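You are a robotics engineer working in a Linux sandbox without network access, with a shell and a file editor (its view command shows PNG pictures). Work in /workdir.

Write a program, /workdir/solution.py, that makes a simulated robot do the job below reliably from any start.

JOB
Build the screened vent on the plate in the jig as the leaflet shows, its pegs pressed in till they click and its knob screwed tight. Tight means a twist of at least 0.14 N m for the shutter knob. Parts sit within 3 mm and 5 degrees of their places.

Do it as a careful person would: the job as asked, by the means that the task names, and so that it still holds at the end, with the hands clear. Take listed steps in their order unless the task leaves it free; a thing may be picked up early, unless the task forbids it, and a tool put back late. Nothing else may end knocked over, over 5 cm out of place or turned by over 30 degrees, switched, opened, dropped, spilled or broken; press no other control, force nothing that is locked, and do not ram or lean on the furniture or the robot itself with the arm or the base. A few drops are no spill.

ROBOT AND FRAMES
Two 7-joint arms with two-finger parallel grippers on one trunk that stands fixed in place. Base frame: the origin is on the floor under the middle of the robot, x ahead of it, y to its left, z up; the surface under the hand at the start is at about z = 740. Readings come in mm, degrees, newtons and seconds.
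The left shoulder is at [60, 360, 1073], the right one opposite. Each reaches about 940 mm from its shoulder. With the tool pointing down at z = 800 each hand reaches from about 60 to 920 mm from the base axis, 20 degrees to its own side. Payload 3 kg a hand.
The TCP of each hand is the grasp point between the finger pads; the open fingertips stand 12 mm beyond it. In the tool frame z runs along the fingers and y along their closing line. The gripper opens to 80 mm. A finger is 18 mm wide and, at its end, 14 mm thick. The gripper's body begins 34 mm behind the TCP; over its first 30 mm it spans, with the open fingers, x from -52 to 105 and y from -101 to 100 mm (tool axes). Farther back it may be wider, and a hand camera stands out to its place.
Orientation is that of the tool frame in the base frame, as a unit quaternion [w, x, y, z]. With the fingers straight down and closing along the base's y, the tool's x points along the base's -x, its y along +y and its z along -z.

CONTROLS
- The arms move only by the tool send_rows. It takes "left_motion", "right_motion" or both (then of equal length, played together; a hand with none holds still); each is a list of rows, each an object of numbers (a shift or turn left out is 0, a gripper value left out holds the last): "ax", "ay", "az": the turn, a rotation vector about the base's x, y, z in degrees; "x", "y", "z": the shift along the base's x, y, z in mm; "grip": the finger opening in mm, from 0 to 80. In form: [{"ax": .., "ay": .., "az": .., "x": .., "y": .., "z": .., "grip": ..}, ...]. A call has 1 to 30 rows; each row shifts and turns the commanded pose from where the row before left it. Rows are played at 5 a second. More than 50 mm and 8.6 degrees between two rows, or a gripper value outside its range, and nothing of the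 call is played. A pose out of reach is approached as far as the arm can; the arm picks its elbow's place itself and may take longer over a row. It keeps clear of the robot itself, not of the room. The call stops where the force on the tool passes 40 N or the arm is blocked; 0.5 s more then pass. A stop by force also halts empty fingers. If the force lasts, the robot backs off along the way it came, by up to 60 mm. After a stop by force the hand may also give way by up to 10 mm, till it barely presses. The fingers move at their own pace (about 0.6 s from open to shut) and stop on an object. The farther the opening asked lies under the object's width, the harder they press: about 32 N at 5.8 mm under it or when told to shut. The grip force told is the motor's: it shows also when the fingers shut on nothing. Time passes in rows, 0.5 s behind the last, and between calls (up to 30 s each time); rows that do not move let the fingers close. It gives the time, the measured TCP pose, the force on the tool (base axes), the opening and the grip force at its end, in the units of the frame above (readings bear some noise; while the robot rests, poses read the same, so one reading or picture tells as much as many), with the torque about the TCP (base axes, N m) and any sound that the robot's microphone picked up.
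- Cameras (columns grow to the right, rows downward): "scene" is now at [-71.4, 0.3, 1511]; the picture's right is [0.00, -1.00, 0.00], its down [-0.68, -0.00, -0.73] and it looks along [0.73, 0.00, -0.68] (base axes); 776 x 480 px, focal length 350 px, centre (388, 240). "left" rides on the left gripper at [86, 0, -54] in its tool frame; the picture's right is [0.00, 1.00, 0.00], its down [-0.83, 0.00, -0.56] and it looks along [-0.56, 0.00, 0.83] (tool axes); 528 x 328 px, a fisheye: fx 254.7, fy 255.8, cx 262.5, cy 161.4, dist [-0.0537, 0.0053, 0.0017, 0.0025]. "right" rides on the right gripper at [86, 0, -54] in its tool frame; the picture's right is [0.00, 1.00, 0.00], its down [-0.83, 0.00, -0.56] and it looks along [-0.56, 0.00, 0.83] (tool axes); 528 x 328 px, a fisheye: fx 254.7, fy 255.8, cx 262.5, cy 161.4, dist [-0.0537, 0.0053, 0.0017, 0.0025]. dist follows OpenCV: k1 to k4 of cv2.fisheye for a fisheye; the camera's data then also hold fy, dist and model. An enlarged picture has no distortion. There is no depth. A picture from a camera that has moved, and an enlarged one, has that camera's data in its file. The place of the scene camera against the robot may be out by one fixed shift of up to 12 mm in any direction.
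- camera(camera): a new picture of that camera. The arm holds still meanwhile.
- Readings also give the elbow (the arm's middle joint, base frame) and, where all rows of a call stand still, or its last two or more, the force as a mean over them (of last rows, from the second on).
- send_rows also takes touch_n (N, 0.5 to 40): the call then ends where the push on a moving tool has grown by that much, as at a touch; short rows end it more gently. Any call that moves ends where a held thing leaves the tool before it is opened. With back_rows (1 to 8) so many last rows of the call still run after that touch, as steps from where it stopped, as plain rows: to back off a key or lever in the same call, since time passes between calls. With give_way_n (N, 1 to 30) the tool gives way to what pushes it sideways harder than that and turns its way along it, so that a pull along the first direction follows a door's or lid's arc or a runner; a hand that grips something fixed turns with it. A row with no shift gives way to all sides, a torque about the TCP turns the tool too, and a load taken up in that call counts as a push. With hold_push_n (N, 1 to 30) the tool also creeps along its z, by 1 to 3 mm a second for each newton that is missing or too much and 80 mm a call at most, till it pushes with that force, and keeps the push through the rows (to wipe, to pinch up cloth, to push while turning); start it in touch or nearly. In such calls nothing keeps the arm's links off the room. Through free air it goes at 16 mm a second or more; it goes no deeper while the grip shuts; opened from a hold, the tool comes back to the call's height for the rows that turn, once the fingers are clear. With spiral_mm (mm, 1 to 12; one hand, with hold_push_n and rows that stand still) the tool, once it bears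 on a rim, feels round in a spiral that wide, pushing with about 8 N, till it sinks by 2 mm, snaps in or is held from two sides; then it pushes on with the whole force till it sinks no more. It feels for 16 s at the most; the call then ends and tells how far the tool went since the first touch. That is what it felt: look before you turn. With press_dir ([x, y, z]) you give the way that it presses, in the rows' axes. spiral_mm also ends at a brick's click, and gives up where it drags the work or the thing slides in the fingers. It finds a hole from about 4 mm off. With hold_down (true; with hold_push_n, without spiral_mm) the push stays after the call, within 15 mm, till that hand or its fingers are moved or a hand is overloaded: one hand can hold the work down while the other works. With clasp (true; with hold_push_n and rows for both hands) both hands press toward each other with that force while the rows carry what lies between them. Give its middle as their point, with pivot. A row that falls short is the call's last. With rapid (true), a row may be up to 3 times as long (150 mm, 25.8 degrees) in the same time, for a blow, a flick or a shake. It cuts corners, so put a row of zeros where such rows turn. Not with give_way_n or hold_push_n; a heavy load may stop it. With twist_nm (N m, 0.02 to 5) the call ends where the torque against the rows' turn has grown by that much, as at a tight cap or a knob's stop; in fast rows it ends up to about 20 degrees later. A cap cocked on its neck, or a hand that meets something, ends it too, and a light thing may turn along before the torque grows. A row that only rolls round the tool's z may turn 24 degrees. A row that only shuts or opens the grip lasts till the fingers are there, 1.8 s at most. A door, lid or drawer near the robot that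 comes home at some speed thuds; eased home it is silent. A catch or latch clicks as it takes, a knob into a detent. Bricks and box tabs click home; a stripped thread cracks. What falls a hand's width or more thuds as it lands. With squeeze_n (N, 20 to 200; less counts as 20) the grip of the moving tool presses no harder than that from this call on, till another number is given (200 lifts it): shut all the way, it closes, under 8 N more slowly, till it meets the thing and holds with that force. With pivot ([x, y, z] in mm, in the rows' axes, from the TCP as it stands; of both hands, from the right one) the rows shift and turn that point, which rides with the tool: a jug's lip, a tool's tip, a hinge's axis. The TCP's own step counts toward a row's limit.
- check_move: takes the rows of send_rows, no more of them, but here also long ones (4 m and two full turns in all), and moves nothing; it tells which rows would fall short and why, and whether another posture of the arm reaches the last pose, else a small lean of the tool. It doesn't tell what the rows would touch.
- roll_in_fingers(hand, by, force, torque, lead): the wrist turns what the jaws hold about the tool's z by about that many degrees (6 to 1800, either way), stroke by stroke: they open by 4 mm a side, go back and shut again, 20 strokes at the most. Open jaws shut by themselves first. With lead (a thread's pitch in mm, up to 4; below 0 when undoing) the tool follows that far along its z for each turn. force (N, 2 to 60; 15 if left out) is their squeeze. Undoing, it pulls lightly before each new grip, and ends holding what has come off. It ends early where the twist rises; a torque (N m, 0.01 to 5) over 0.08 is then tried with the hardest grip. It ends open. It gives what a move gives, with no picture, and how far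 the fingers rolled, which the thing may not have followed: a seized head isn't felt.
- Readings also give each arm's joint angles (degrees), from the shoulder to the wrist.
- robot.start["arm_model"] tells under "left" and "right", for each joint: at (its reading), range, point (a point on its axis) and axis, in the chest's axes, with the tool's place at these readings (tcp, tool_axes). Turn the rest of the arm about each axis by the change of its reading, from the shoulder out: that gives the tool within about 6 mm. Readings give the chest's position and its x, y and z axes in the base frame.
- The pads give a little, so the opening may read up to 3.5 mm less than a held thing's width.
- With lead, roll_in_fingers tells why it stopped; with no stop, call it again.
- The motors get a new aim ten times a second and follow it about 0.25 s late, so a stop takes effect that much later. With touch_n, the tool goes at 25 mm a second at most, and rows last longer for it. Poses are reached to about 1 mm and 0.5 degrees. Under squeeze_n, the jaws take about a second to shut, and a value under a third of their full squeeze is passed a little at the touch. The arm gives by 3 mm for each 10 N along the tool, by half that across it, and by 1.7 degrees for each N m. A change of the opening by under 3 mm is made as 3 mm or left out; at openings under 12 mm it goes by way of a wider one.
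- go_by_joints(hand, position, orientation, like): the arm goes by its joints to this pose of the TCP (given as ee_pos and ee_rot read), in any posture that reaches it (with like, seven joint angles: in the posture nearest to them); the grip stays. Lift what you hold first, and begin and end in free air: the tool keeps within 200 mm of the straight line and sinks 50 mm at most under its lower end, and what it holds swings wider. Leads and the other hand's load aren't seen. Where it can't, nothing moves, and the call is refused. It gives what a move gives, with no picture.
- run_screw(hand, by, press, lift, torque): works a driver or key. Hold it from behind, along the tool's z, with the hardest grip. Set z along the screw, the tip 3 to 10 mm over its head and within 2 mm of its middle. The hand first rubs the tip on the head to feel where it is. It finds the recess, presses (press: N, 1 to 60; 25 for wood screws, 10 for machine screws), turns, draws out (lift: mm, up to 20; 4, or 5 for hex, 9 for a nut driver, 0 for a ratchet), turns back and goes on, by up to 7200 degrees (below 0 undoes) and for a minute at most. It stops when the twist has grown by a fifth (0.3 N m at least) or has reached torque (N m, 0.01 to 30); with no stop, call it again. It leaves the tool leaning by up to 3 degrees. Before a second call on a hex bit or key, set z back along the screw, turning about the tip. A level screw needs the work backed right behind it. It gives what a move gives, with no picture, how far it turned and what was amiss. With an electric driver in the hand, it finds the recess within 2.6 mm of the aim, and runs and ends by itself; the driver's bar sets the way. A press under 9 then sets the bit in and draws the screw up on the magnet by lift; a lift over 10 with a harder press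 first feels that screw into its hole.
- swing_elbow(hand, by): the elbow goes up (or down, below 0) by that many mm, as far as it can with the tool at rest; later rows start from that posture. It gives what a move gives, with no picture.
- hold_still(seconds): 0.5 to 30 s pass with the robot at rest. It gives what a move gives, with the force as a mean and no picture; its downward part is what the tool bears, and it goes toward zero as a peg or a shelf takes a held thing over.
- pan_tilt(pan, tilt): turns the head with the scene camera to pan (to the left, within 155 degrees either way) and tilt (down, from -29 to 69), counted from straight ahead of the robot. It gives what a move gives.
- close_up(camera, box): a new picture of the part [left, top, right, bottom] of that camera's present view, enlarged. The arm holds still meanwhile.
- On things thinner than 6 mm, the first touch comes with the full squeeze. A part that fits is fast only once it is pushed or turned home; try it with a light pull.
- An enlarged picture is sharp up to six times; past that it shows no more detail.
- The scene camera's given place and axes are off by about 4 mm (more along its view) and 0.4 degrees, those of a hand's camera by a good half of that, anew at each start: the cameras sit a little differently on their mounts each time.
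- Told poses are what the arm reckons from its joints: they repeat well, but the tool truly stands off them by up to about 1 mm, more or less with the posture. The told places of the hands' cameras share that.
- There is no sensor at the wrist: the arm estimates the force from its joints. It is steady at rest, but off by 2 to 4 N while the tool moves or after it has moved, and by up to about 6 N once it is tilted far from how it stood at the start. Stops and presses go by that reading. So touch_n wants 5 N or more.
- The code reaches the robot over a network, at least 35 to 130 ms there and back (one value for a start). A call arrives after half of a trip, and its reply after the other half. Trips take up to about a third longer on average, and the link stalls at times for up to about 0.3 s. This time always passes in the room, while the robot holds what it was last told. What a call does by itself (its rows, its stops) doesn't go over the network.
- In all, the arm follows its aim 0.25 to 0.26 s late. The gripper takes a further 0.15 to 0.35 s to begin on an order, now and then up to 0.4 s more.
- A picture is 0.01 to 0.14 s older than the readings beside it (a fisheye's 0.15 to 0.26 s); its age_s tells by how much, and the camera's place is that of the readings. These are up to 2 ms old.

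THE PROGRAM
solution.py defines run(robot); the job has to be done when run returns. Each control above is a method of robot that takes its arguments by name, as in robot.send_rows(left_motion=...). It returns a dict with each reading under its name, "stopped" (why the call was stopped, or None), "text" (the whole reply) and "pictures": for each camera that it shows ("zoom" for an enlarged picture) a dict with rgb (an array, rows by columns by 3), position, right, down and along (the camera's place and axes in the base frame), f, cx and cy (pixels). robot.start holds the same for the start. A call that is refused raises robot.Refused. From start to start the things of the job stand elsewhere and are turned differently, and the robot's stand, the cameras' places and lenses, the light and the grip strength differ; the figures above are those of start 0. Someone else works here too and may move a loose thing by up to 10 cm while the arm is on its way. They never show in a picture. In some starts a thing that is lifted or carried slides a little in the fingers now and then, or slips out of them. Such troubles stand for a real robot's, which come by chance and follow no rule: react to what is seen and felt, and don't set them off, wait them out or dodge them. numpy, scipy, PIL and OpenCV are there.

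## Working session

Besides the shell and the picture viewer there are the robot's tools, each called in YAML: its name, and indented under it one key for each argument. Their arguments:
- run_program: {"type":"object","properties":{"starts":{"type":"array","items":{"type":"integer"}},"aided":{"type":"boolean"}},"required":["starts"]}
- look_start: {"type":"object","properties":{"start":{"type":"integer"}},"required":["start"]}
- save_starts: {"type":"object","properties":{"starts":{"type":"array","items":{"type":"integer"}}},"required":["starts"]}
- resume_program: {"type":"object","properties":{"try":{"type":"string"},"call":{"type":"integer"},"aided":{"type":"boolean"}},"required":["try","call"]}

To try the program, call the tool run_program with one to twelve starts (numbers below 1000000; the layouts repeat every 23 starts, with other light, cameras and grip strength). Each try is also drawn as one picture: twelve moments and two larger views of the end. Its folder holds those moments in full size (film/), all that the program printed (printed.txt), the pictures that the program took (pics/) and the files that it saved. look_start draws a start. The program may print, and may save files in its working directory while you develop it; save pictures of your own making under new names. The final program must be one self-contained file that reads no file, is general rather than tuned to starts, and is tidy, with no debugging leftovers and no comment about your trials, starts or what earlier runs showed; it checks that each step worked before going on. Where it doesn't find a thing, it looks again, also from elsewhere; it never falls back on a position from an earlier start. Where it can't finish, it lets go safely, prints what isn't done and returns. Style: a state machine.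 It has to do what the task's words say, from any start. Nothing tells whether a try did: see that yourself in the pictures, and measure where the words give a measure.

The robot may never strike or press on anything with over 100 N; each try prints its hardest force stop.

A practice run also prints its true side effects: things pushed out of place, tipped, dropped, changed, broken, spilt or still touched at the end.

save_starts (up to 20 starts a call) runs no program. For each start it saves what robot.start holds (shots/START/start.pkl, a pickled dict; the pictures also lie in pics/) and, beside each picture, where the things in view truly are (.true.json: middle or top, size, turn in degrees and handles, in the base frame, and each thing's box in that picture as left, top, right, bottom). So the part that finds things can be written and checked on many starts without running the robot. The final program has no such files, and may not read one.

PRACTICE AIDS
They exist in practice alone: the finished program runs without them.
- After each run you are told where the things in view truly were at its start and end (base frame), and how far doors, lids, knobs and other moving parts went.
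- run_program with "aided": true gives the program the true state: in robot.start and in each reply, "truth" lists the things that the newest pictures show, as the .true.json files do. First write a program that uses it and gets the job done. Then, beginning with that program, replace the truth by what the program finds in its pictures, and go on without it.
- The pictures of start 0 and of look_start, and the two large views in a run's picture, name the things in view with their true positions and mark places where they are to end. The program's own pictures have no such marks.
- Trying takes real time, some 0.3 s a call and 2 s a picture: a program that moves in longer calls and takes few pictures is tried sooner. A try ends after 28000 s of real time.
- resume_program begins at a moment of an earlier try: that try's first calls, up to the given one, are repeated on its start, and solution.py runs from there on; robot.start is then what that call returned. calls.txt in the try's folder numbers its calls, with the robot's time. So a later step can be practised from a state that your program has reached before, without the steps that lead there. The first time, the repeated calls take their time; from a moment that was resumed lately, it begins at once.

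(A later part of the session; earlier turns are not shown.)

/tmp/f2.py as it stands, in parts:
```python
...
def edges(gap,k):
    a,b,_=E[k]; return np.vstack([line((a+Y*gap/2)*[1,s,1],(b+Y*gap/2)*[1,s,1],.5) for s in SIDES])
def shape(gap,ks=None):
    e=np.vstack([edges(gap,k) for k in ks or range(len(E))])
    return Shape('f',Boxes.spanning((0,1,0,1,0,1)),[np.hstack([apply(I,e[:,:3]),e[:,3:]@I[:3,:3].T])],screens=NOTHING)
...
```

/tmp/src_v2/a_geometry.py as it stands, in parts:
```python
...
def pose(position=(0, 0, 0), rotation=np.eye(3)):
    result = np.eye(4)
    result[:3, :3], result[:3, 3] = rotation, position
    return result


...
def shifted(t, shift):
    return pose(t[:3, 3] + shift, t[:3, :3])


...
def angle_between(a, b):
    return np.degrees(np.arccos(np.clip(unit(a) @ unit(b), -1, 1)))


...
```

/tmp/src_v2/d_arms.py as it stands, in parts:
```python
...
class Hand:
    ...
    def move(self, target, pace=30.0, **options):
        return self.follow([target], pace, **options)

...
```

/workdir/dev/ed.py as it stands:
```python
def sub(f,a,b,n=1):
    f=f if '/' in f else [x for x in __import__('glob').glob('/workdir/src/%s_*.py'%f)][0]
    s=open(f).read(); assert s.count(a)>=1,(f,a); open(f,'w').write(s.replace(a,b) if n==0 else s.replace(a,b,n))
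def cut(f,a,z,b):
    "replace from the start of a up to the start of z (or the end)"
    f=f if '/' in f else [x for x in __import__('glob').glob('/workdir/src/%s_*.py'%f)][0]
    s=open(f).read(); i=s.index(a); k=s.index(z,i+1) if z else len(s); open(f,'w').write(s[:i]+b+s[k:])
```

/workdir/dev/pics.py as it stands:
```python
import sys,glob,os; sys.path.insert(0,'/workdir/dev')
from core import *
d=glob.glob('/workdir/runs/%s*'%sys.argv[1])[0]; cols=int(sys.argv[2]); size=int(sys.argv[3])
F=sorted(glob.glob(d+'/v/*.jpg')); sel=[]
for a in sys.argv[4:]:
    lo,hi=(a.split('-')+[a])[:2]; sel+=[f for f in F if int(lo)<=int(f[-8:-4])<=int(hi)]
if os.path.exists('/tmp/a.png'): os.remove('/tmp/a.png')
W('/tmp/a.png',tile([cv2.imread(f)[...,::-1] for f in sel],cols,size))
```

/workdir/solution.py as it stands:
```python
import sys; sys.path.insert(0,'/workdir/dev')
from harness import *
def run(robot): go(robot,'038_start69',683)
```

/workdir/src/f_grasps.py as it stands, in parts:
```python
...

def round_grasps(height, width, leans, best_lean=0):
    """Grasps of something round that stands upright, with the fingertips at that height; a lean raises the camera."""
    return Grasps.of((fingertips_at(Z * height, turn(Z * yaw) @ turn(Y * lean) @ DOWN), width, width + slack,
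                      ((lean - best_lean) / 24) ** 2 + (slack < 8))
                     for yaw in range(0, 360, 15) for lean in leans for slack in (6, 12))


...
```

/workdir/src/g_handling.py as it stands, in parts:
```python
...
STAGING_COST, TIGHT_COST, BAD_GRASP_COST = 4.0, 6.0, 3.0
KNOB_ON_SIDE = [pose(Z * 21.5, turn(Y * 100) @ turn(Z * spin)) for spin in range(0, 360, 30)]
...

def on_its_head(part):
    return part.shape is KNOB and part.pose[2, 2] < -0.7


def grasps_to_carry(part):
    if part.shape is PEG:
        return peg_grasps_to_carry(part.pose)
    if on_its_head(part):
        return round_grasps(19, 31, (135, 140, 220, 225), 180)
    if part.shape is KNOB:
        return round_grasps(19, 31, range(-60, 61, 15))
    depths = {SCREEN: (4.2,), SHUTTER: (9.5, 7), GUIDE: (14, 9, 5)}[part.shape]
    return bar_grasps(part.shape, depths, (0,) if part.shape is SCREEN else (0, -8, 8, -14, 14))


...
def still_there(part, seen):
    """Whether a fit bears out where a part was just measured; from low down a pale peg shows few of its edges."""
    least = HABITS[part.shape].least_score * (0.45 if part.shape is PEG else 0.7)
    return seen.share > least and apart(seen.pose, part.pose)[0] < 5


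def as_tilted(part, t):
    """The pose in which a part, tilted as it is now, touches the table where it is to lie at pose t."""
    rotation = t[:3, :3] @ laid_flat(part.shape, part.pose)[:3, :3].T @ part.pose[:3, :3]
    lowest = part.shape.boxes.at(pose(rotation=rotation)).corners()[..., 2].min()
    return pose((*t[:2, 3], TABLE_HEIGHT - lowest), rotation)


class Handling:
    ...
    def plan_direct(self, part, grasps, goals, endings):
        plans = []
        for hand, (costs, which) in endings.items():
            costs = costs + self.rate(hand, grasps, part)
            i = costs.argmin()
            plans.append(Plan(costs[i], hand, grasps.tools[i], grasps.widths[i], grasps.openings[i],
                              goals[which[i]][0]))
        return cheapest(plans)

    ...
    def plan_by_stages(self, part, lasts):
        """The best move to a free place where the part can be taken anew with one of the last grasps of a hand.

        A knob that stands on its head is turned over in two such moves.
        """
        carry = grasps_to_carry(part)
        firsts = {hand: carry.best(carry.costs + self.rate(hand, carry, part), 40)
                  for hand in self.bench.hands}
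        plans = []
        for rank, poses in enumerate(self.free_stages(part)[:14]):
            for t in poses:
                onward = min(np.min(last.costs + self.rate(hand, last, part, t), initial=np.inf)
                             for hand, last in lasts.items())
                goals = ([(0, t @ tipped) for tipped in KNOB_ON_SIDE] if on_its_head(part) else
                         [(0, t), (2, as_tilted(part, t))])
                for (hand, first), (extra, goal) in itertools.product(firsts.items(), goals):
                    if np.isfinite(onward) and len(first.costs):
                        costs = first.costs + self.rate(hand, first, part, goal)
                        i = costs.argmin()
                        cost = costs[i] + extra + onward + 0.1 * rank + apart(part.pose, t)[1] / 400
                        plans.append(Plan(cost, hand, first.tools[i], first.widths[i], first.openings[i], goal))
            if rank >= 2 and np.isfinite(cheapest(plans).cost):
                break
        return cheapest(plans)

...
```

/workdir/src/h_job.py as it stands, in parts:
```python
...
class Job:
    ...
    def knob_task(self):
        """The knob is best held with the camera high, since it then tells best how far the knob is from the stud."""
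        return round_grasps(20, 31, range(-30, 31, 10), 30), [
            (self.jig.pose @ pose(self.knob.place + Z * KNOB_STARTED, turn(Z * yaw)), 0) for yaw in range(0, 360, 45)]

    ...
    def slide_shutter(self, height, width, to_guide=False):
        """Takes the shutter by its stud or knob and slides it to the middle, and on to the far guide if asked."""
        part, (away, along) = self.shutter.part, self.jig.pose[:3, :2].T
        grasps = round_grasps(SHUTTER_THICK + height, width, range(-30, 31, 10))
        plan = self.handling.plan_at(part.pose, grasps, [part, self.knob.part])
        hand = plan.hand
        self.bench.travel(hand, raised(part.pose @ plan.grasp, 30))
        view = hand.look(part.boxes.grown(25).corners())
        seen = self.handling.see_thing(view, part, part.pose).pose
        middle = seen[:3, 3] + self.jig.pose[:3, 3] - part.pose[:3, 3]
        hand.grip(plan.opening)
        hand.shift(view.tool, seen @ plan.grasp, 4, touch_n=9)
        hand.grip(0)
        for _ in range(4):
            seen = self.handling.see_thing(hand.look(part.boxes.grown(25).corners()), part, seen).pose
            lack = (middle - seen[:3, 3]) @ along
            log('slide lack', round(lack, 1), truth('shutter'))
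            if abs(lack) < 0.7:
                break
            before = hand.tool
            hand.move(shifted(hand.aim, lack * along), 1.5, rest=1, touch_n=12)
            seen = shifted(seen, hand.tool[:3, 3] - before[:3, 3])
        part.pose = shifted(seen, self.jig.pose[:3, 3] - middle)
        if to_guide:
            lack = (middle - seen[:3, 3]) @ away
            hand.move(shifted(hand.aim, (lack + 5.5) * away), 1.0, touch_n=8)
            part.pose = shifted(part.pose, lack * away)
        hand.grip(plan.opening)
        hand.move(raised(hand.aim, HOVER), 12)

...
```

```bash
cd /workdir; W=200 dev/lg 042 736 860 | grep -vE "seen|joints|measure|tight|plan_direct" | cut -c1-170 | head -60; python dev/pics.py 042 4 300 736-762
```

```text
 736 pick knob<488.5 -48.5 751.0 y-118.8 z[-0.47, -0.86, 0.17]> Plan 6.8 left g<-3.5 0.0 32.7 y0.0 z[0.5, 0.0, -0.87]> op43 goal<810.0 -32.4 784.5 y-0.1>
 740 = see_thing Fit 0.30/0.31 <488.4 -47.5 751.3 y-117.0 z[-0.45, -0.88, 0.17]> 
 740 = False 
 746 pick knob<489.2 -48.2 752.3 y-118.0 z[-0.46, -0.86, 0.2]> Plan 6.3 left g<-3.5 0.0 32.7 y0.0 z[0.5, 0.0, -0.87]> op43 goal<810.0 -32.4 784.5 y-0.1>
 749 = see_thing Fit 0.28/0.29 <488.2 -47.5 752.0 y-117.3 z[-0.45, -0.87, 0.2]> 
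 749 = False 
 754 plan_push knob<489.5 -48.4 752.7 y-118.5 z[-0.47, -0.86, 0.2]>
 754 push knob<489.5 -48.4 752.7 y-118.5 z[-0.47, -0.86, 0.2]> Plan -2.9 left g<449.1 -66.9 760.1 y0.0 z[0.0, 0.0, -1.0]> op0 goal<471.1 -66.9 760.1 y0.0 z[0.0, 0.0, -1.0
 757 = see_thing Fit 0.28/0.29 <487.4 -47.2 752.4 y-117.8 z[-0.46, -0.87, 0.2]> 
 757 take_stock []
 762 pick knob<489.2 -48.5 752.1 y-117.8 z[-0.45, -0.86, 0.22]> Plan 6.3 left g<-3.5 0.0 32.7 y0.0 z[0.5, 0.0, -0.87]> op43 goal<810.0 -32.4 784.5 y-0.1>
 765 = see_thing Fit 0.28/0.30 <488.1 -47.8 751.4 y-117.1 z[-0.45, -0.87, 0.22]> 
 765 = False 
 770 pick knob<489.1 -48.3 751.9 y-117.8 z[-0.45, -0.86, 0.22]> Plan 6.3 left g<-3.5 0.0 32.7 y0.0 z[0.5, 0.0, -0.87]> op43 goal<810.0 -32.4 784.5 y-0.1>
 773 = see_thing Fit 0.27/0.29 <487.6 -47.4 751.5 y-116.8 z[-0.44, -0.87, 0.21]> 
 773 = False 
 778 plan_push knob<489.2 -48.4 752.0 y-117.9 z[-0.46, -0.86, 0.22]>
 778 push knob<489.2 -48.4 752.0 y-117.9 z[-0.46, -0.86, 0.22]> Plan -2.9 left g<449.2 -67.0 759.9 y0.0 z[0.0, 0.0, -1.0]> op0 goal<471.2 -67.0 759.9 y0.0 z[0.0, 0.0, -1.
 781 = see_thing Fit 0.32/0.34 <486.1 -46.9 752.2 y-116.2 z[-0.43, -0.87, 0.22]> 
 783 > left 6 {'touch_n': 12} [446.4, -65.6, 772.0] F [1.5, 0.9, 1.6] T [0.07, -0.14, 0.21] gap 0.0 
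 784 > left 10 {'touch_n': 8} [446.2, -65.6, 760.0] F [1.8, 0.3, 1.7] T [0.34, -0.05, 0.12] gap 0.0 
 784 pushing from <446.2 -65.6 760.0 y-0.2 z[-0.0, -0.01, -1.0]> <446.1 -65.5 759.9 y0.0 z[0.0, 0.0, -1.0]>
 785 > left 10 {'touch_n': 9} [467.9, -65.0, 760.1] F [-0.6, 2.5, 0.9] T [-0.09, -0.2, 0.06] gap 0.0 
 787 take_stock []
 793 pick knob<499.9 -46.0 751.0 y-105.3 z[-0.26, -0.95, 0.17]> Plan 6.8 left g<-3.5 0.0 32.7 y0.0 z[0.5, 0.0, -0.87]> op43 goal<810.0 -32.4 784.5 y-0.1>
 797 = see_thing Fit 0.32/0.32 <499.5 -45.6 750.7 y-104.0 z[-0.24, -0.96, 0.17]> 
 799 > left 6 {'touch_n': 12} [492.6, -76.1, 772.3] F [1.2, -0.3, 1.7] T [0.2, 0.25, 0.39] gap 43.0 
 800 > left 9 {'touch_n': 9} [491.8, -76.6, 759.9] F [1.1, 0.8, 2.0] T [0.03, 0.16, 0.29] gap 43.0 
 803 held Fit 0.32/0.34 <499.4 -45.2 775.6 y-104.0 z[-0.24, -0.96, 0.17]> moved <0.0 -0.4 0.0 y-0.0>
 805 held Fit 0.33/0.35 <809.0 -33.5 812.8 y-0.2> moved <-0.1 0.4 -0.2 y-0.0>
 805 = see_thing Fit 0.66/0.70 <810.6 -29.8 767.8 y89.9> 
 805 lack [ 1.68 3.7 -20. ] [ 1.76 3.75 20.04]
 806 > left 9 {'touch_n': 10} [806.7, -30.0, 826.4] F [0.7, -0.3, 1.3] T [0.3, 0.08, 0.08] gap 29.6 
 807 held Fit 0.40/0.44 <810.2 -30.4 793.8 y-0.2> moved <0.1 -0.4 0.2 y-0.0>
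 807 = see_thing Fit 0.62/0.68 <811.7 -29.7 767.6 y90.0> 
 807 lack [ 1.48 0.75 -1.19] [1.55 0.82 1.23]
 808 > left 4 {'touch_n': 10} [807.6, -29.3, 825.5] F [1.8, 0.5, 2.3] T [0.14, 0.19, -0.01] gap 29.6 
 809 held Fit 0.41/0.45 <811.3 -29.5 792.8 y0.3> moved <-0.0 -0.0 -0.0 y0.0>
 809 = see_thing Fit 0.63/0.68 <811.7 -29.7 767.5 y90.0> 
 809 lack [ 0.49 -0.13 -0.31] [0.61 0.23 0.36]
 810 > left 4 {'touch_n': 10} [808.9, -29.0, 825.2] F [0.6, 0.4, 0.9] T [0.15, -0.13, 0.05] gap 29.6 
 811 held Fit 0.42/0.46 <812.3 -29.4 792.3 y-0.2> moved <0.0 0.0 0.0 y-0.0>
 811 = see_thing Fit 0.62/0.68 <811.9 -29.7 767.7 y90.0> 
 811 lack [-0.41 -0.14 0.46] [0.47 0.23 0.51]
 812 > left 18 {'touch_n': 6} [809.0, -29.2, 823.5] F [0.2, -1.4, 2.4] T [0.19, 0.11, 0.14] gap 29.6 stopped in row 8 (left hand): the force on the tool changed by as muc
 812 height 6.3
 814 > left 13 {'touch_n': 6} [808.1, -29.9, 817.7] F [0.8, 0.3, 2.1] T [0.18, 0.04, 0.06] gap 29.6 stopped in row 8 (left hand): the force on the tool changed by as much
 814 height 0.5
 814 let_go left
 816 STATE KNOB
 822 holds Fit 0.51/0.61 <810.1 -32.3 767.2 y-90.1> [0.4 0.1 0.4] plate [-0.2 0.5 -0.4] [811.0, -30.0, 779.0] yaw-90.0 tilt0 [768.0, 790.0]
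 826 holds Fit 0.73/0.74 <810.5 -31.7 783.2 y-0.0> [0.5 2.3 5.1] plate [ 0. -1.1 0.1] [811.0, -30.0, 803.0] yaw-79.0 tilt0 [784.0, 821.0]
 826 STATE TIGHTEN
 828 = see_thing Fit 0.59/0.62 <811.0 -30.1 783.8 y0.0> 
 830 > right 12 {'touch_n': 9} [810.7, -32.3, 816.1] F [-0.5, 2.1, -0.2] T [0.01, -0.05, -0.11] gap 43.0 
 833 > right 16 {'twist_nm': 0.9} [809.5, -29.6, 817.8] F [-2.8, -1.9, 1.8] T [0.18, -0.2, 0.05] gap 29.6 
 833 stroke 2232 100 [810.0, -29.0, 802.0] yaw-179.0 tilt0 [784.0, 821.0] [810.0, -29.0, 779.0] yaw-90.0 tilt0 [768.0, 790.0]
 838 > right 16 {'twist_nm': 0.9} [808.6, -28.5, 815.9] F [-1.5, -0.6, 1.7] T [-0.12, -0.15, 0.06] gap 29.6 
 838 stroke 2132 100 [810.0, -28.0, 802.0] yaw82.0 tilt0 [784.0, 821.0] [810.0, -28.0, 779.0] yaw-91.0 tilt0 [768.0, 790.0]
 842 > right 16 {'twist_nm': 0.9} [808.3, -30.6, 816.3] F [-2.7, 0.5, 3.2] T [-0.04, 0.0, -0.06] gap 29.6 
```

View /tmp/a.png

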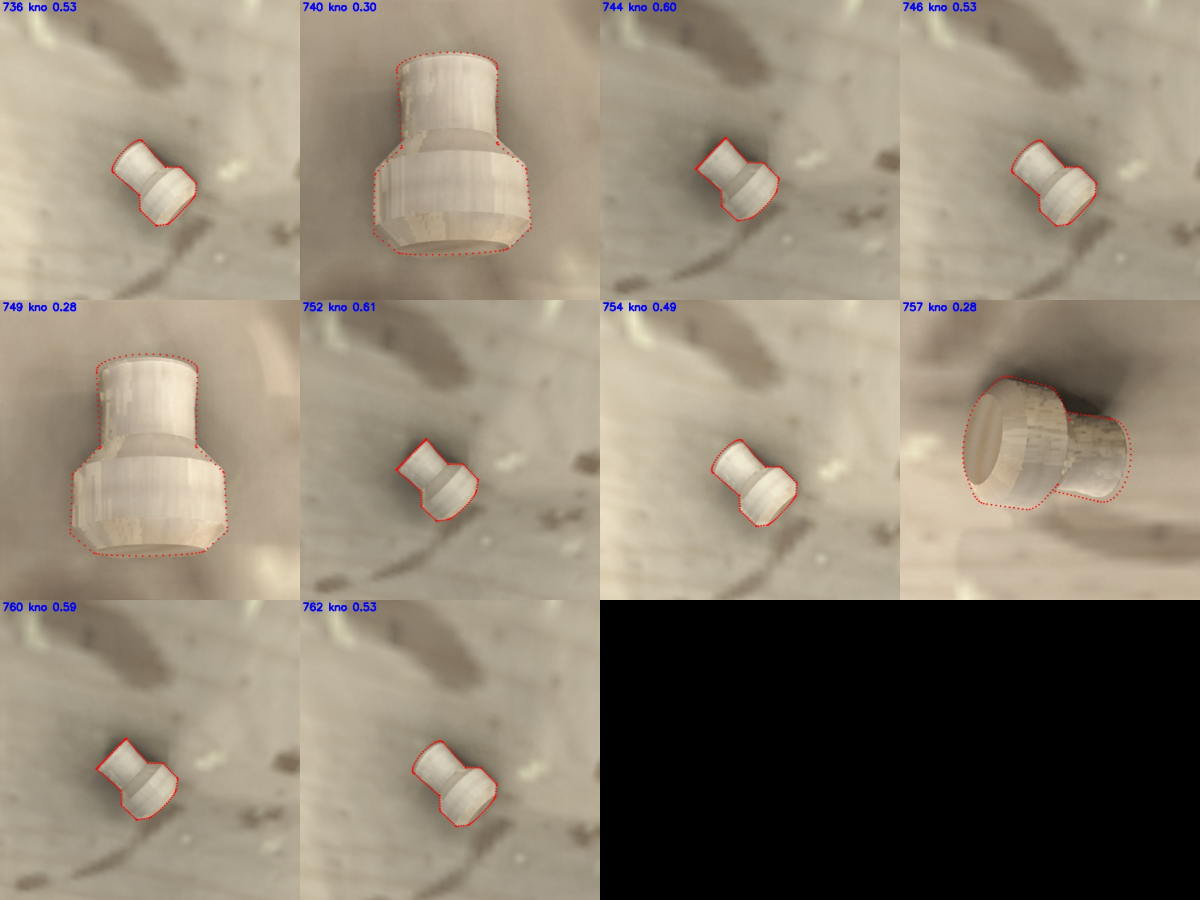

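```bash
cd /workdir; PYTHONPATH=dev python - <<'E'
from ed import *
sub('g','''from low down a pale peg shows few of its edges."""
    least = HABITS[part.shape].least_score * (0.45 if part.shape is PEG else 0.7)''','''from close by, round parts show few sharp edges."""
    least = HABITS[part.shape].least_score * (0.45 if part.shape.turned else 0.7)''')
E
dev/stub "'038_start71',690"
```

```text
(no output)
```

resume_program:
  try: "038_start71"
  call: 709
  aided: true

```text
start 71: the program ran to its end; ended at 1832 s after 180 calls; force stops 0; side effects: none; picture: runs/043_start71/film.png
truly, at the start (base frame, mm): insect screen middle [810.0, 288.0, 756.0], turned 0.0 degrees; slotted shutter middle [758.0, 427.0, 761.0], turned 117.0 degrees; rebated guide middle [765.0, -151.0, 749.0], turned 13.0 degrees; rebated guide middle [853.0, -237.0, 749.0], turned 2.0 degrees; headed peg middle [558.0, -61.0, 747.0], turned 176.0 degrees; headed peg middle [659.0, -64.0, 747.0], turned -129.0 degrees; headed peg middle [697.0, 94.0, 747.0], turned -23.0 degrees; headed peg middle [625.0, 275.0, 747.0], turned 112.0 degrees; shutter knob middle [586.0, 78.0, 758.0], turned 37.0 degrees; vent plate middle [810.0, 70.0, 760.0], turned -90.0 degrees
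truly, at the end (base frame, mm): insect screen middle [810.0, 69.0, 765.0], turned -90.0 degrees; slotted shutter middle [810.0, 70.0, 779.0], turned -90.0 degrees; rebated guide middle [850.0, 70.0, 777.0], turned -90.0 degrees; rebated guide middle [771.0, 70.0, 777.0], turned 90.0 degrees; headed peg middle [853.0, 155.0, 777.0], turned -28.0 degrees; headed peg middle [767.0, 155.0, 777.0], turned 110.0 degrees; headed peg middle [767.0, -15.0, 777.0], turned 109.0 degrees; headed peg middle [853.0, -15.0, 777.0], turned -107.0 degrees; shutter knob middle [807.0, 90.0, 793.0], turned 86.0 degrees
the knob: the knob is no longer where it was
the knob: the knob cannot be taken where it lies
the knob: the knob cannot be taken where it lies
the knob: the knob cannot be taken where it lies
the knob: the knob cannot be taken where it lies
the knob: the knob cannot be taken where it lies
the knob: the knob cannot be taken where it lies
the knob: the knob cannot be taken where it lies
the knob: the knob cannot be taken where it lies
the knob: the knob cannot be taken where it lies
the knob: the knob cannot be taken where it lies
the knob: the knob cannot be taken where it lies
Not done: the knob, tightening the knob, the last check
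```

```bash
cd /workdir; W=200 dev/lg 043 690 760 | grep -vE "joints" | cut -c1-180 | head -40
```

```text
 690 STATE KNOB
 696 holds Fit 0.48/0.49 <809.8 69.7 766.6 y-90.3> [0.4 0.5 1.1] plate [-0.2 -0.5 -0.4] [810.0, 70.0, 779.0] yaw-90.0 tilt0 [768.0, 790.0]
 698 seen 1 None [807.0, 90.0, 793.0] yaw86.0 tilt100 [770.0, 816.0]
 698 = False 
 698 TROUBLE the knob is no longer where it was
 698 take_stock [knob<585.3 78.0 740.0 y-0.1>]
 700 seen 1 None [807.0, 90.0, 793.0] yaw86.0 tilt100 [770.0, 816.0]
 700 = False 
 709 measure knob<585.3 78.0 740.0 y-0.1> <1014.1 -52.8 751.0 y-179.2 z[-0.98, -0.01, 0.17]>
 711 seen 1 None [807.0, 90.0, 793.0] yaw86.0 tilt100 [770.0, 816.0]
 711 = False 
 711 measure knob<585.3 78.0 740.0 y-0.1> <979.5 -577.8 751.0 y-189.0 z[-0.97, 0.15, 0.17]>
 714 seen 1 None [807.0, 90.0, 793.0] yaw86.0 tilt100 [770.0, 816.0]
 714 = False 
 714 measure knob<585.3 78.0 740.0 y-0.1> <485.7 391.2 751.0 y25.8 z[0.89, 0.43, 0.17]>
 717 seen 1 None [807.0, 90.0, 793.0] yaw86.0 tilt100 [770.0, 816.0]
 717 = False 
 717 measure knob<585.3 78.0 740.0 y-0.1> <499.6 -44.1 751.0 y-1.7 z[0.98, -0.03, 0.17]>
 720 seen 1 None [807.0, 90.0, 793.0] yaw86.0 tilt100 [770.0, 816.0]
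 720 = False 
 723 measure knob<585.3 78.0 740.0 y-0.1> <672.0 36.3 730.5 y-90.1 z[-0.0, -1.0, 0.05]>
 725 seen 1 None [807.0, 90.0, 793.0] yaw86.0 tilt100 [770.0, 816.0]
 725 = False 
 733 measure knob<585.3 78.0 740.0 y-0.1> <789.6 84.6 795.2 y19.1 z[0.94, 0.32, -0.14]>
 735 seen 1 Fit 0.62/0.64 <789.1 84.9 796.6 y19.3 z[0.93, 0.32, -0.17]> [807.0, 90.0, 793.0] yaw86.0 tilt100 [770.0, 816.0]
 737 seen 2 Fit 0.52/0.53 <788.9 84.5 795.6 y19.5 z[0.93, 0.33, -0.16]> [807.0, 90.0, 793.0] yaw86.0 tilt100 [770.0, 816.0]
 737 STATE KNOB
 741 holds Fit 0.53/0.56 <810.1 69.8 766.4 y-90.2> [0.2 0.7 1.1] plate [ 0.1 -0.1 -0.4] [810.0, 70.0, 779.0] yaw-90.0 tilt0 [768.0, 790.0]
 743 seen 1 Fit 0.62/0.64 <789.1 84.4 796.9 y19.0 z[0.93, 0.32, -0.17]> [807.0, 90.0, 793.0] yaw86.0 tilt100 [770.0, 816.0]
 745 seen 2 Fit 0.59/0.59 <789.0 84.3 796.0 y18.9 z[0.93, 0.32, -0.16]> [807.0, 90.0, 793.0] yaw86.0 tilt100 [770.0, 816.0]
 745 plan_push knob<789.0 84.3 796.0 y19.0 z[0.93, 0.32, -0.16]>
 745 tight inf
 745 = plan_direct Plan inf left g<-3.5 0.0 32.7 y0.0 z[0.5, 0.0, -0.87]> op37 goal<810.0 70.0 784.5 y-0.0> 
 745 = plan_by_stages Plan inf None gNone op0 goalNone 
 745 TROUBLE the knob cannot be taken where it lies
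 745 take_stock [knob<789.0 84.3 796.0 y19.0 z[0.93, 0.32, -0.16]>]
 747 seen 1 Fit 0.62/0.64 <789.2 84.2 796.9 y19.2 z[0.93, 0.32, -0.16]> [807.0, 90.0, 793.0] yaw86.0 tilt100 [770.0, 816.0]
 749 seen 2 Fit 0.58/0.58 <789.1 84.1 795.7 y18.9 z[0.93, 0.32, -0.16]> [807.0, 90.0, 793.0] yaw86.0 tilt100 [770.0, 816.0]
 749 STATE KNOB
 753 holds Fit 0.56/0.57 <810.0 69.9 766.7 y-90.3> [0.3 0.6 1.2] plate [-0.1 -0.1 -0.1] [810.0, 70.0, 779.0] yaw-90.0 tilt0 [768.0, 790.0]
```

```bash
cd /workdir; PYTHONPATH=dev python - <<'E'
from ed import *
cut('g','def on_its_head(part):','def grasps_to_carry(','''def tilt_of(part):
    return angle_between(part.pose[:3, 2], Z)


''')
cut('g','    if on_its_head(part):','    depths = {SCREEN','''    if part.shape is KNOB:
        return round_grasps(19, 31, range(-135, 136, 15), np.multiply(SIDES, max(tilt_of(part) - 45, 0)))
''')
cut('g','                goals = ([(0, t @ tipped)','                for (hand, first), (extra','''                goals = [(0, t), (2, as_tilted(part, t))] + [(2 * STAGING_COST, t @ tipped) for tipped in sidelong]
''')
sub('g',"""        plans = []
        for rank, poses in enumerate(self.free_stages""","""        plans, sidelong = [], KNOB_ON_SIDE if part.shape is KNOB and tilt_of(part) > 45 else []
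        for rank, poses in enumerate(self.free_stages""")
sub('g',"A knob that stands on its head is turned over in two such moves.","A toppled knob that cannot be stood up in one move is laid on its side there.")
sub('f',"def round_grasps(height, width, leans, best_lean=0):","def round_grasps(height, width, leans, best_leans=(0,)):")
sub('f',"((lean - best_lean) / 24) ** 2 + (slack < 8))","min(((lean - best) / 24) ** 2 for best in best_leans) + (slack < 8))")
sub('h',"round_grasps(20, 31, range(-30, 31, 10), 30)","round_grasps(20, 31, range(-30, 31, 10), (30,))")
E
sed -n 1,28p src/g_handling.py; python dev/build.py /tmp/chk.py
```

```text
# ---------------------------------------------------------------- taking and putting down

HOVER = 45.0
STAGING_COST, TIGHT_COST, BAD_GRASP_COST = 4.0, 6.0, 3.0
KNOB_ON_SIDE = [pose(Z * 21.5, turn(Y * 100) @ turn(Z * spin)) for spin in range(0, 360, 30)]
STAGES = [np.array([x, y, TABLE_HEIGHT]) for x in (480, 420, 540) for y in range(-330, 331, 55)]


def tilt_of(part):
    return angle_between(part.pose[:3, 2], Z)


def grasps_to_carry(part):
    if part.shape is PEG:
        return peg_grasps_to_carry(part.pose)
    if part.shape is KNOB:
        return round_grasps(19, 31, range(-135, 136, 15), np.multiply(SIDES, max(tilt_of(part) - 45, 0)))
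    depths = {SCREEN: (4.2,), SHUTTER: (9.5, 7), GUIDE: (14, 9, 5)}[part.shape]
    return bar_grasps(part.shape, depths, (0,) if part.shape is SCREEN else (0, -8, 8, -14, 14))


def last_grasps(grasps, endings):
    """For each hand, the grasps that serve best at the goal."""
    return {hand: grasps.best(costs, 25) for hand, (costs, _) in endings.items()}


def still_there(part, seen):
2009 lines
```

resume_program:
  try: "038_start71"
  call: 709
  aided: true

```text
start 71: the program ran to its end; ended at 2241 s after 334 calls; force stops 0; side effects: none; picture: runs/044_start71/film.png
truly, at the start (base frame, mm): insect screen middle [810.0, 288.0, 756.0], turned 0.0 degrees; slotted shutter middle [758.0, 427.0, 761.0], turned 117.0 degrees; rebated guide middle [765.0, -151.0, 749.0], turned 13.0 degrees; rebated guide middle [853.0, -237.0, 749.0], turned 2.0 degrees; headed peg middle [558.0, -61.0, 747.0], turned 176.0 degrees; headed peg middle [659.0, -64.0, 747.0], turned -129.0 degrees; headed peg middle [697.0, 94.0, 747.0], turned -23.0 degrees; headed peg middle [625.0, 275.0, 747.0], turned 112.0 degrees; shutter knob middle [586.0, 78.0, 758.0], turned 37.0 degrees; vent plate middle [810.0, 70.0, 760.0], turned -90.0 degrees
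truly, at the end (base frame, mm): insect screen middle [810.0, 70.0, 765.0], turned -90.0 degrees; slotted shutter middle [810.0, 69.0, 779.0], turned -90.0 degrees; rebated guide middle [850.0, 70.0, 777.0], turned -90.0 degrees; rebated guide middle [770.0, 70.0, 777.0], turned 90.0 degrees; headed peg middle [853.0, 155.0, 777.0], turned -28.0 degrees; headed peg middle [767.0, 155.0, 777.0], turned 111.0 degrees; headed peg middle [767.0, -15.0, 777.0], turned 109.0 degrees; headed peg middle [853.0, -15.0, 777.0], turned -107.0 degrees; shutter knob middle [810.0, 69.0, 797.0], turned 69.0 degrees
the knob: the knob is no longer where it was
the knob: stopped in row 15 (left hand): the held thing left the tool; the commanded pose is now the measured one
the knob: stopped in row 8 (right hand): the held thing left the tool; the commanded pose is now the measured one
The vent is built.
```

```bash
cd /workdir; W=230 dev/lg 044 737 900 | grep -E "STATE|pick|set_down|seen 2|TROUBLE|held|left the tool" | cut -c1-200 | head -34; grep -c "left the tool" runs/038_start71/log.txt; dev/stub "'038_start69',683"
```

```text
 739 seen 2 Fit 0.58/0.58 <789.0 83.8 795.5 y19.1 z[0.93, 0.32, -0.15]> [807.0, 90.0, 793.0] yaw86.0 tilt100 [770.0, 816.0]
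 739 STATE KNOB
 747 seen 2 Fit 0.55/0.56 <789.2 84.1 795.8 y19.0 z[0.93, 0.32, -0.16]> [807.0, 90.0, 793.0] yaw86.0 tilt100 [770.0, 816.0]
 747 pick knob<789.2 84.1 795.8 y19.1 z[0.93, 0.32, -0.16]> Plan 13.8 left g<-6.8 0.0 25.8 y-180.0 z[0.97, -0.0, 0.26]> op43 goal<480.0 55.0 761.5 y30.0 z[0.85, 0.49, -0.17]>
 755 held Fit 0.44/0.45 <788.4 83.6 821.3 y19.3 z[0.93, 0.33, -0.16]> moved <-0.2 0.0 -0.6 y0.0>
 755 set_down Plan 13.8 left g<-6.8 0.0 25.8 y-180.0 z[0.97, -0.0, 0.26]> op43 goal<480.0 55.0 761.5 y30.0 z[0.85, 0.49, -0.17]>
 756 > left 22 {} [537.2, 143.3, 816.4] F [1.0, 0.0, -0.6] T [0.03, 0.15, 0.12] gap 0.0 stopped in row 15 (left hand): the held thing left the tool; the commanded pose is now the measured one
 756 TROUBLE stopped in row 15 (left hand): the held thing left the tool; the commanded pose is now the measured one
 773 seen 2 Fit 0.54/0.55 <542.0 117.8 754.8 y-164.5 z[-0.96, -0.27, 0.02]> [525.0, 113.0, 756.0] yaw106.0 tilt90 [735.0, 776.0]
 773 STATE KNOB
 781 seen 2 Fit 0.54/0.55 <541.8 117.8 754.7 y-164.5 z[-0.96, -0.27, 0.02]> [525.0, 113.0, 756.0] yaw106.0 tilt90 [735.0, 776.0]
 781 pick knob<541.8 117.8 754.7 y-164.5 z[-0.96, -0.27, 0.02]> Plan 1.6 right g<-6.1 0.0 30.7 y-180.0 z[0.87, -0.0, -0.5]> op43 goal<480.0 55.0 740.0 y-180.0>
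 790 held Fit 0.69/0.75 <542.9 118.6 780.6 y-164.1 z[-0.96, -0.27, 0.02]> moved <-0.5 0.1 -0.3 y0.0>
 790 set_down Plan 1.6 right g<-6.1 0.0 30.7 y-180.0 z[0.87, -0.0, -0.5]> op43 goal<480.0 55.0 740.0 y-180.0>
 791 > right 17 {} [499.6, 83.8, 820.5] F [0.3, 1.2, -0.5] T [-0.12, 0.23, 0.02] gap 0.0 stopped in row 8 (right hand): the held thing left the tool; the commanded pose is now the measured one
 791 TROUBLE stopped in row 8 (right hand): the held thing left the tool; the commanded pose is now the measured one
 810 seen 2 Fit 0.66/0.66 <389.2 2.2 748.6 y-4.6 z[0.96, -0.08, 0.28]> [408.0, 0.0, 754.0] yaw-64.0 tilt76 [730.0, 778.0]
 810 STATE KNOB
 818 seen 2 Fit 0.66/0.66 <388.9 2.2 747.6 y-4.6 z[0.96, -0.08, 0.28]> [408.0, 0.0, 754.0] yaw-64.0 tilt76 [730.0, 778.0]
 818 pick knob<388.9 2.2 747.6 y-4.7 z[0.96, -0.08, 0.28]> Plan 0.3 left g<-3.5 0.0 31.7 y0.0 z[0.5, 0.0, -0.87]> op43 goal<480.0 0.0 740.0 y-90.0>
 827 held Fit 0.39/0.43 <391.0 2.3 772.1 y-4.2 z[0.96, -0.07, 0.28]> moved <0.5 -0.0 1.1 y-0.0>
 827 set_down Plan 0.3 left g<-3.5 0.0 31.7 y0.0 z[0.5, 0.0, -0.87]> op43 goal<480.0 0.0 740.0 y-90.0>
 838 seen 2 Fit 0.68/0.69 <478.8 2.4 740.3 y-0.0 z[0.02, -0.0, 1.0]> [480.0, 2.0, 758.0] yaw-110.0 tilt0 [740.0, 777.0]
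 838 pick knob<478.8 2.4 740.3 y-0.0 z[0.02, -0.0, 1.0]> Plan 0.0 left g<3.5 0.0 32.7 y0.0 z[-0.5, 0.0, -0.87]> op43 goal<810.0 69.7 784.5 y-180.0>
 847 held Fit 0.45/0.48 <479.3 1.5 764.3 y1.0 z[0.03, 0.0, 1.0]> moved <0.7 0.1 0.1 y0.0>
 849 held Fit 0.62/0.65 <811.2 68.9 812.1 y-179.8> moved <-0.0 0.0 0.0 y-0.0>
 851 held Fit 0.58/0.62 <809.3 69.2 793.2 y-180.3> moved <-0.0 -0.0 0.0 y-0.0>
 854 STATE KNOB
 863 STATE TIGHTEN
0
```

resume_program:
  try: "038_start69"
  call: 704
  aided: true

```text
start 69: the program ran to its end; ended at 2094 s after 267 calls; force stops 0; side effects: none; picture: runs/045_start69/film.png
truly, at the start (base frame, mm): insect screen middle [810.0, 188.0, 756.0], turned 0.0 degrees; slotted shutter middle [726.0, 310.0, 759.0], turned 122.0 degrees; rebated guide middle [777.0, -210.0, 749.0], turned -4.0 degrees; rebated guide middle [844.0, -379.0, 749.0], turned 128.0 degrees; headed peg middle [571.0, -111.0, 747.0], turned -136.0 degrees; headed peg middle [591.0, -180.0, 747.0], turned -86.0 degrees; headed peg middle [593.0, 170.0, 747.0], turned -179.0 degrees; headed peg middle [700.0, -30.0, 747.0], turned -73.0 degrees; shutter knob middle [657.0, -303.0, 758.0], turned -9.0 degrees; vent plate middle [810.0, -30.0, 760.0], turned -90.0 degrees
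truly, at the end (base frame, mm): insect screen middle [810.0, -30.0, 765.0], turned -90.0 degrees; slotted shutter middle [810.0, -30.0, 779.0], turned -90.0 degrees; rebated guide middle [770.0, -30.0, 777.0], turned 90.0 degrees; rebated guide middle [850.0, -31.0, 777.0], turned -90.0 degrees; headed peg middle [767.0, 54.0, 777.0], turned -168.0 degrees; headed peg middle [767.0, -116.0, 777.0], turned 171.0 degrees; headed peg middle [853.0, -116.0, 777.0], turned -97.0 degrees; headed peg middle [853.0, 54.0, 778.0], turned 138.0 degrees; shutter knob middle [810.0, -30.0, 797.0], turned -78.0 degrees
the knob: the knob is no longer where it was
the last check: the shutter is not seen in its place
The vent is built.
```

```bash
cd /workdir; awk '/STATE CHECK/{f=1} f' runs/045_start69/log.txt | grep -E "STATE|holds|TROUBLE|slide" | cut -c1-190 | head -16; echo; echo "shutter level fits (score) over earlier runs:"; for d in runs/03[5-7]_start* runs/04[2-5]_start*; do awk '/STATE (KNOB|CHECK)/{f=1} f' $d/log.txt | grep "holds" | grep "779.0\] yaw" | sed -E 's/.*Fit ([0-9.]+)\/.*/\1/' | sort -n | head -1; done | sort -n | tr '\n' ' '
```

```text
 890  STATE CHECK
 895  holds Fit 0.46/0.50 <809.7 -28.5 765.9 y-89.6 z[-0.0, -0.0, 1.0]> [1.1 3.8 2.4] plate [-0.7  0.6  0.4] [810.0, -27.0, 779.0] yaw-90.0 tilt0 [768.0, 790.0]
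 901  slide lack -3.1 [811.0, -28.0, 779.0] yaw-90.0 tilt0 [768.0, 790.0]
 903  slide lack -0.3 [810.0, -30.0, 779.0] yaw-90.0 tilt0 [768.0, 790.0]
 905  STATE CHECK
 910  holds Fit 0.34/0.34 <815.5 -66.5 765.1 y-90.0 z[0.0, 0.0, 1.0]> [ 6.5 34.3  3. ] plate [-0.7  0.5 -0. ] [810.0, -30.0, 779.0] yaw-90.0 tilt0 [768.0, 790.0]
 910  TROUBLE the shutter is not seen in its place
 915  STATE CHECK
 919  holds Fit 0.57/0.65 <810.1 -32.1 766.8 y-269.8 z[0.01, -0.02, 1.0]> [0.9 0.4 3.5] plate [-0.1  0.6  0.4] [810.0, -30.0, 779.0] yaw-90.0 tilt0 [768.0, 790.0]
 923  holds Fit 0.55/0.60 <853.0 -115.3 790.0 y0.0 z[0.0, -0.0, 1.0]> [0.  1.  1.3] plate [ 0.1  1.6 -0.7] [853.0, -116.0, 777.0] yaw-97.0 tilt0 [756.0, 799.0]
 929  holds Fit 0.84/0.89 <852.5 54.3 791.6 y0.0 z[-0.0, -0.0, 1.0]> [0.2 0.3 1. ] plate [-0.2  2.4  0.6] [853.0, 54.0, 778.0] yaw138.0 tilt0 [756.0, 799.0]
 935  holds Fit 0.76/0.80 <766.2 -117.0 791.9 y0.0 z[0.0, -0.0, 1.0]> [0. 0. 0.] plate [-0.9  0.8 -0.1] [767.0, -116.0, 777.0] yaw171.0 tilt0 [756.0, 799.0]
 940  holds Fit 0.63/0.66 <766.4 54.7 792.3 y0.0 z[0.0, 0.0, 1.0]> [0.2 0.3 0.6] plate [-0.8  2.7  0.9] [767.0, 54.0, 777.0] yaw-168.0 tilt0 [756.0, 799.0]
 945  holds Fit 0.53/0.64 <809.9 -32.8 767.5 y-269.9 z[-0.0, 0.0, 1.0]> [0.5 0.5 0.5] plate [-0.2  0.3 -0. ] [810.0, -30.0, 779.0] yaw-90.0 tilt0 [768.0, 790.0]
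 949  holds Fit 0.80/0.82 <809.8 -31.7 777.3 y-0.0 z[-0.0, 0.0, 1.0]> [0.4 3.  1.4] plate [-0.5 -1.5  0.7] [810.0, -30.0, 797.0] yaw-78.0 tilt0 [778.0, 815.0]

shutter level fits (score) over earlier runs:
0.34 0.41 0.43 0.43 0.43 0.45 0.45 0.46 0.47 0.47 0.47 0.47 0.48 0.48 0.49 0.49 0.50 0.50 0.51 0.51 0.51 0.52 0.52 0.53 0.53 0.56 0.56 0.56 
```

```bash
cd /workdir; W=200 dev/lg 045 895 919 | grep -v joints | cut -c1-170; python dev/pics.py 045 4 330 897-920
```

```text
 895 holds Fit 0.46/0.50 <809.7 -28.5 765.9 y-89.6> [1.1 3.8 2.4] plate [-0.7 0.6 0.4] [810.0, -27.0, 779.0] yaw-90.0 tilt0 [768.0, 790.0]
 895 plan_at <810.3 -29.1 765.6 y-89.6> [shutter<810.3 -29.1 765.6 y-89.6>, knob<810.3 -30.4 783.7 y-0.0>]
 897 = see_thing Fit 0.39/0.36 <811.3 -28.1 765.7 y-89.5> 
 899 > right 11 {'touch_n': 9} [811.2, -28.2, 808.9] F [-1.3, -0.5, 1.1] T [0.23, -0.25, -0.01] gap 43.0 
 901 = see_thing Fit 0.30/0.27 <811.8 -28.7 765.8 y-88.8> 
 901 slide lack -3.1 [811.0, -28.0, 779.0] yaw-90.0 tilt0 [768.0, 790.0]
 902 > right 6 {'touch_n': 12} [811.1, -30.9, 809.0] F [-1.2, 0.0, -0.4] T [0.36, -0.04, -0.08] gap 29.6 
 903 = see_thing Fit 0.31/0.29 <815.2 -31.4 766.0 y-89.4> 
 903 slide lack -0.3 [810.0, -30.0, 779.0] yaw-90.0 tilt0 [768.0, 790.0]
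 905 STATE CHECK
 910 holds Fit 0.34/0.34 <815.5 -66.5 765.1 y-90.0> [ 6.5 34.3 3. ] plate [-0.7 0.5 -0. ] [810.0, -30.0, 779.0] yaw-90.0 tilt0 [768.0, 790.0]
 910 TROUBLE the shutter is not seen in its place
 911 take_stock [shutter<814.3 -32.4 765.9 y-89.4>]
 913 seen 1 Fit 0.66/0.66 <805.1 -31.8 767.4 y90.0 z[0.01, -0.01, 1.0]> [810.0, -30.0, 779.0] yaw-90.0 tilt0 [768.0, 790.0]
 915 seen 2 Fit 0.56/0.61 <809.8 -32.0 766.3 y-269.8 z[0.01, -0.02, 1.0]> [810.0, -30.0, 779.0] yaw-90.0 tilt0 [768.0, 790.0]
 915 STATE CHECK
 919 holds Fit 0.57/0.65 <810.1 -32.1 766.8 y-269.8 z[0.01, -0.02, 1.0]> [0.9 0.4 3.5] plate [-0.1 0.6 0.4] [810.0, -30.0, 779.0] yaw-90.0 tilt0 [768.0, 790.0]
```

View /tmp/a.png

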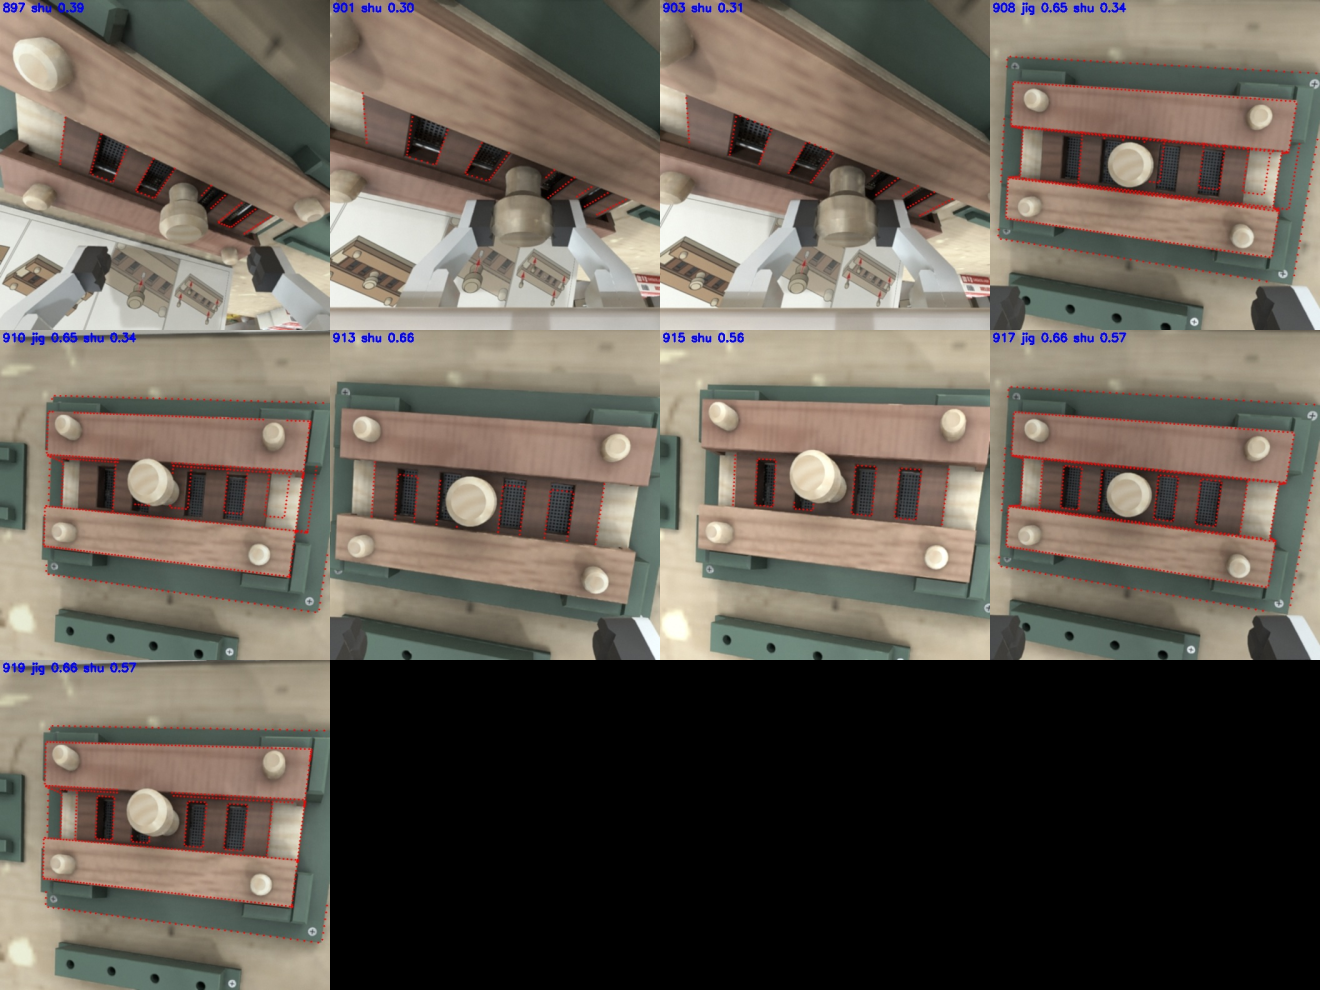

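```bash
cd /workdir; PYTHONPATH=dev python - <<'E'
from ed import *
sub('h',"""        part.pose = shifted(seen, self.jig.pose[:3, 3] - middle)
        if to_guide:
            lack = (middle - seen[:3, 3]) @ away
            hand.move(shifted(hand.aim, (lack + 5.5) * away), 1.0, touch_n=8)
            part.pose = shifted(part.pose, lack * away)
""","""        if to_guide:
            hand.move(shifted(hand.aim, ((middle - seen[:3, 3]) @ away + 5.5) * away), 1.0, touch_n=8)
        part.pose = pose(self.jig.pose[:3, 3], part.pose[:3, :3])
""")
E
python dev/build.py /tmp/chk.py; dev/stub; cat solution.py
```

```text
2007 lines
import sys; sys.path.insert(0,'/workdir/dev')
from harness import *
def run(robot): go(robot)
```

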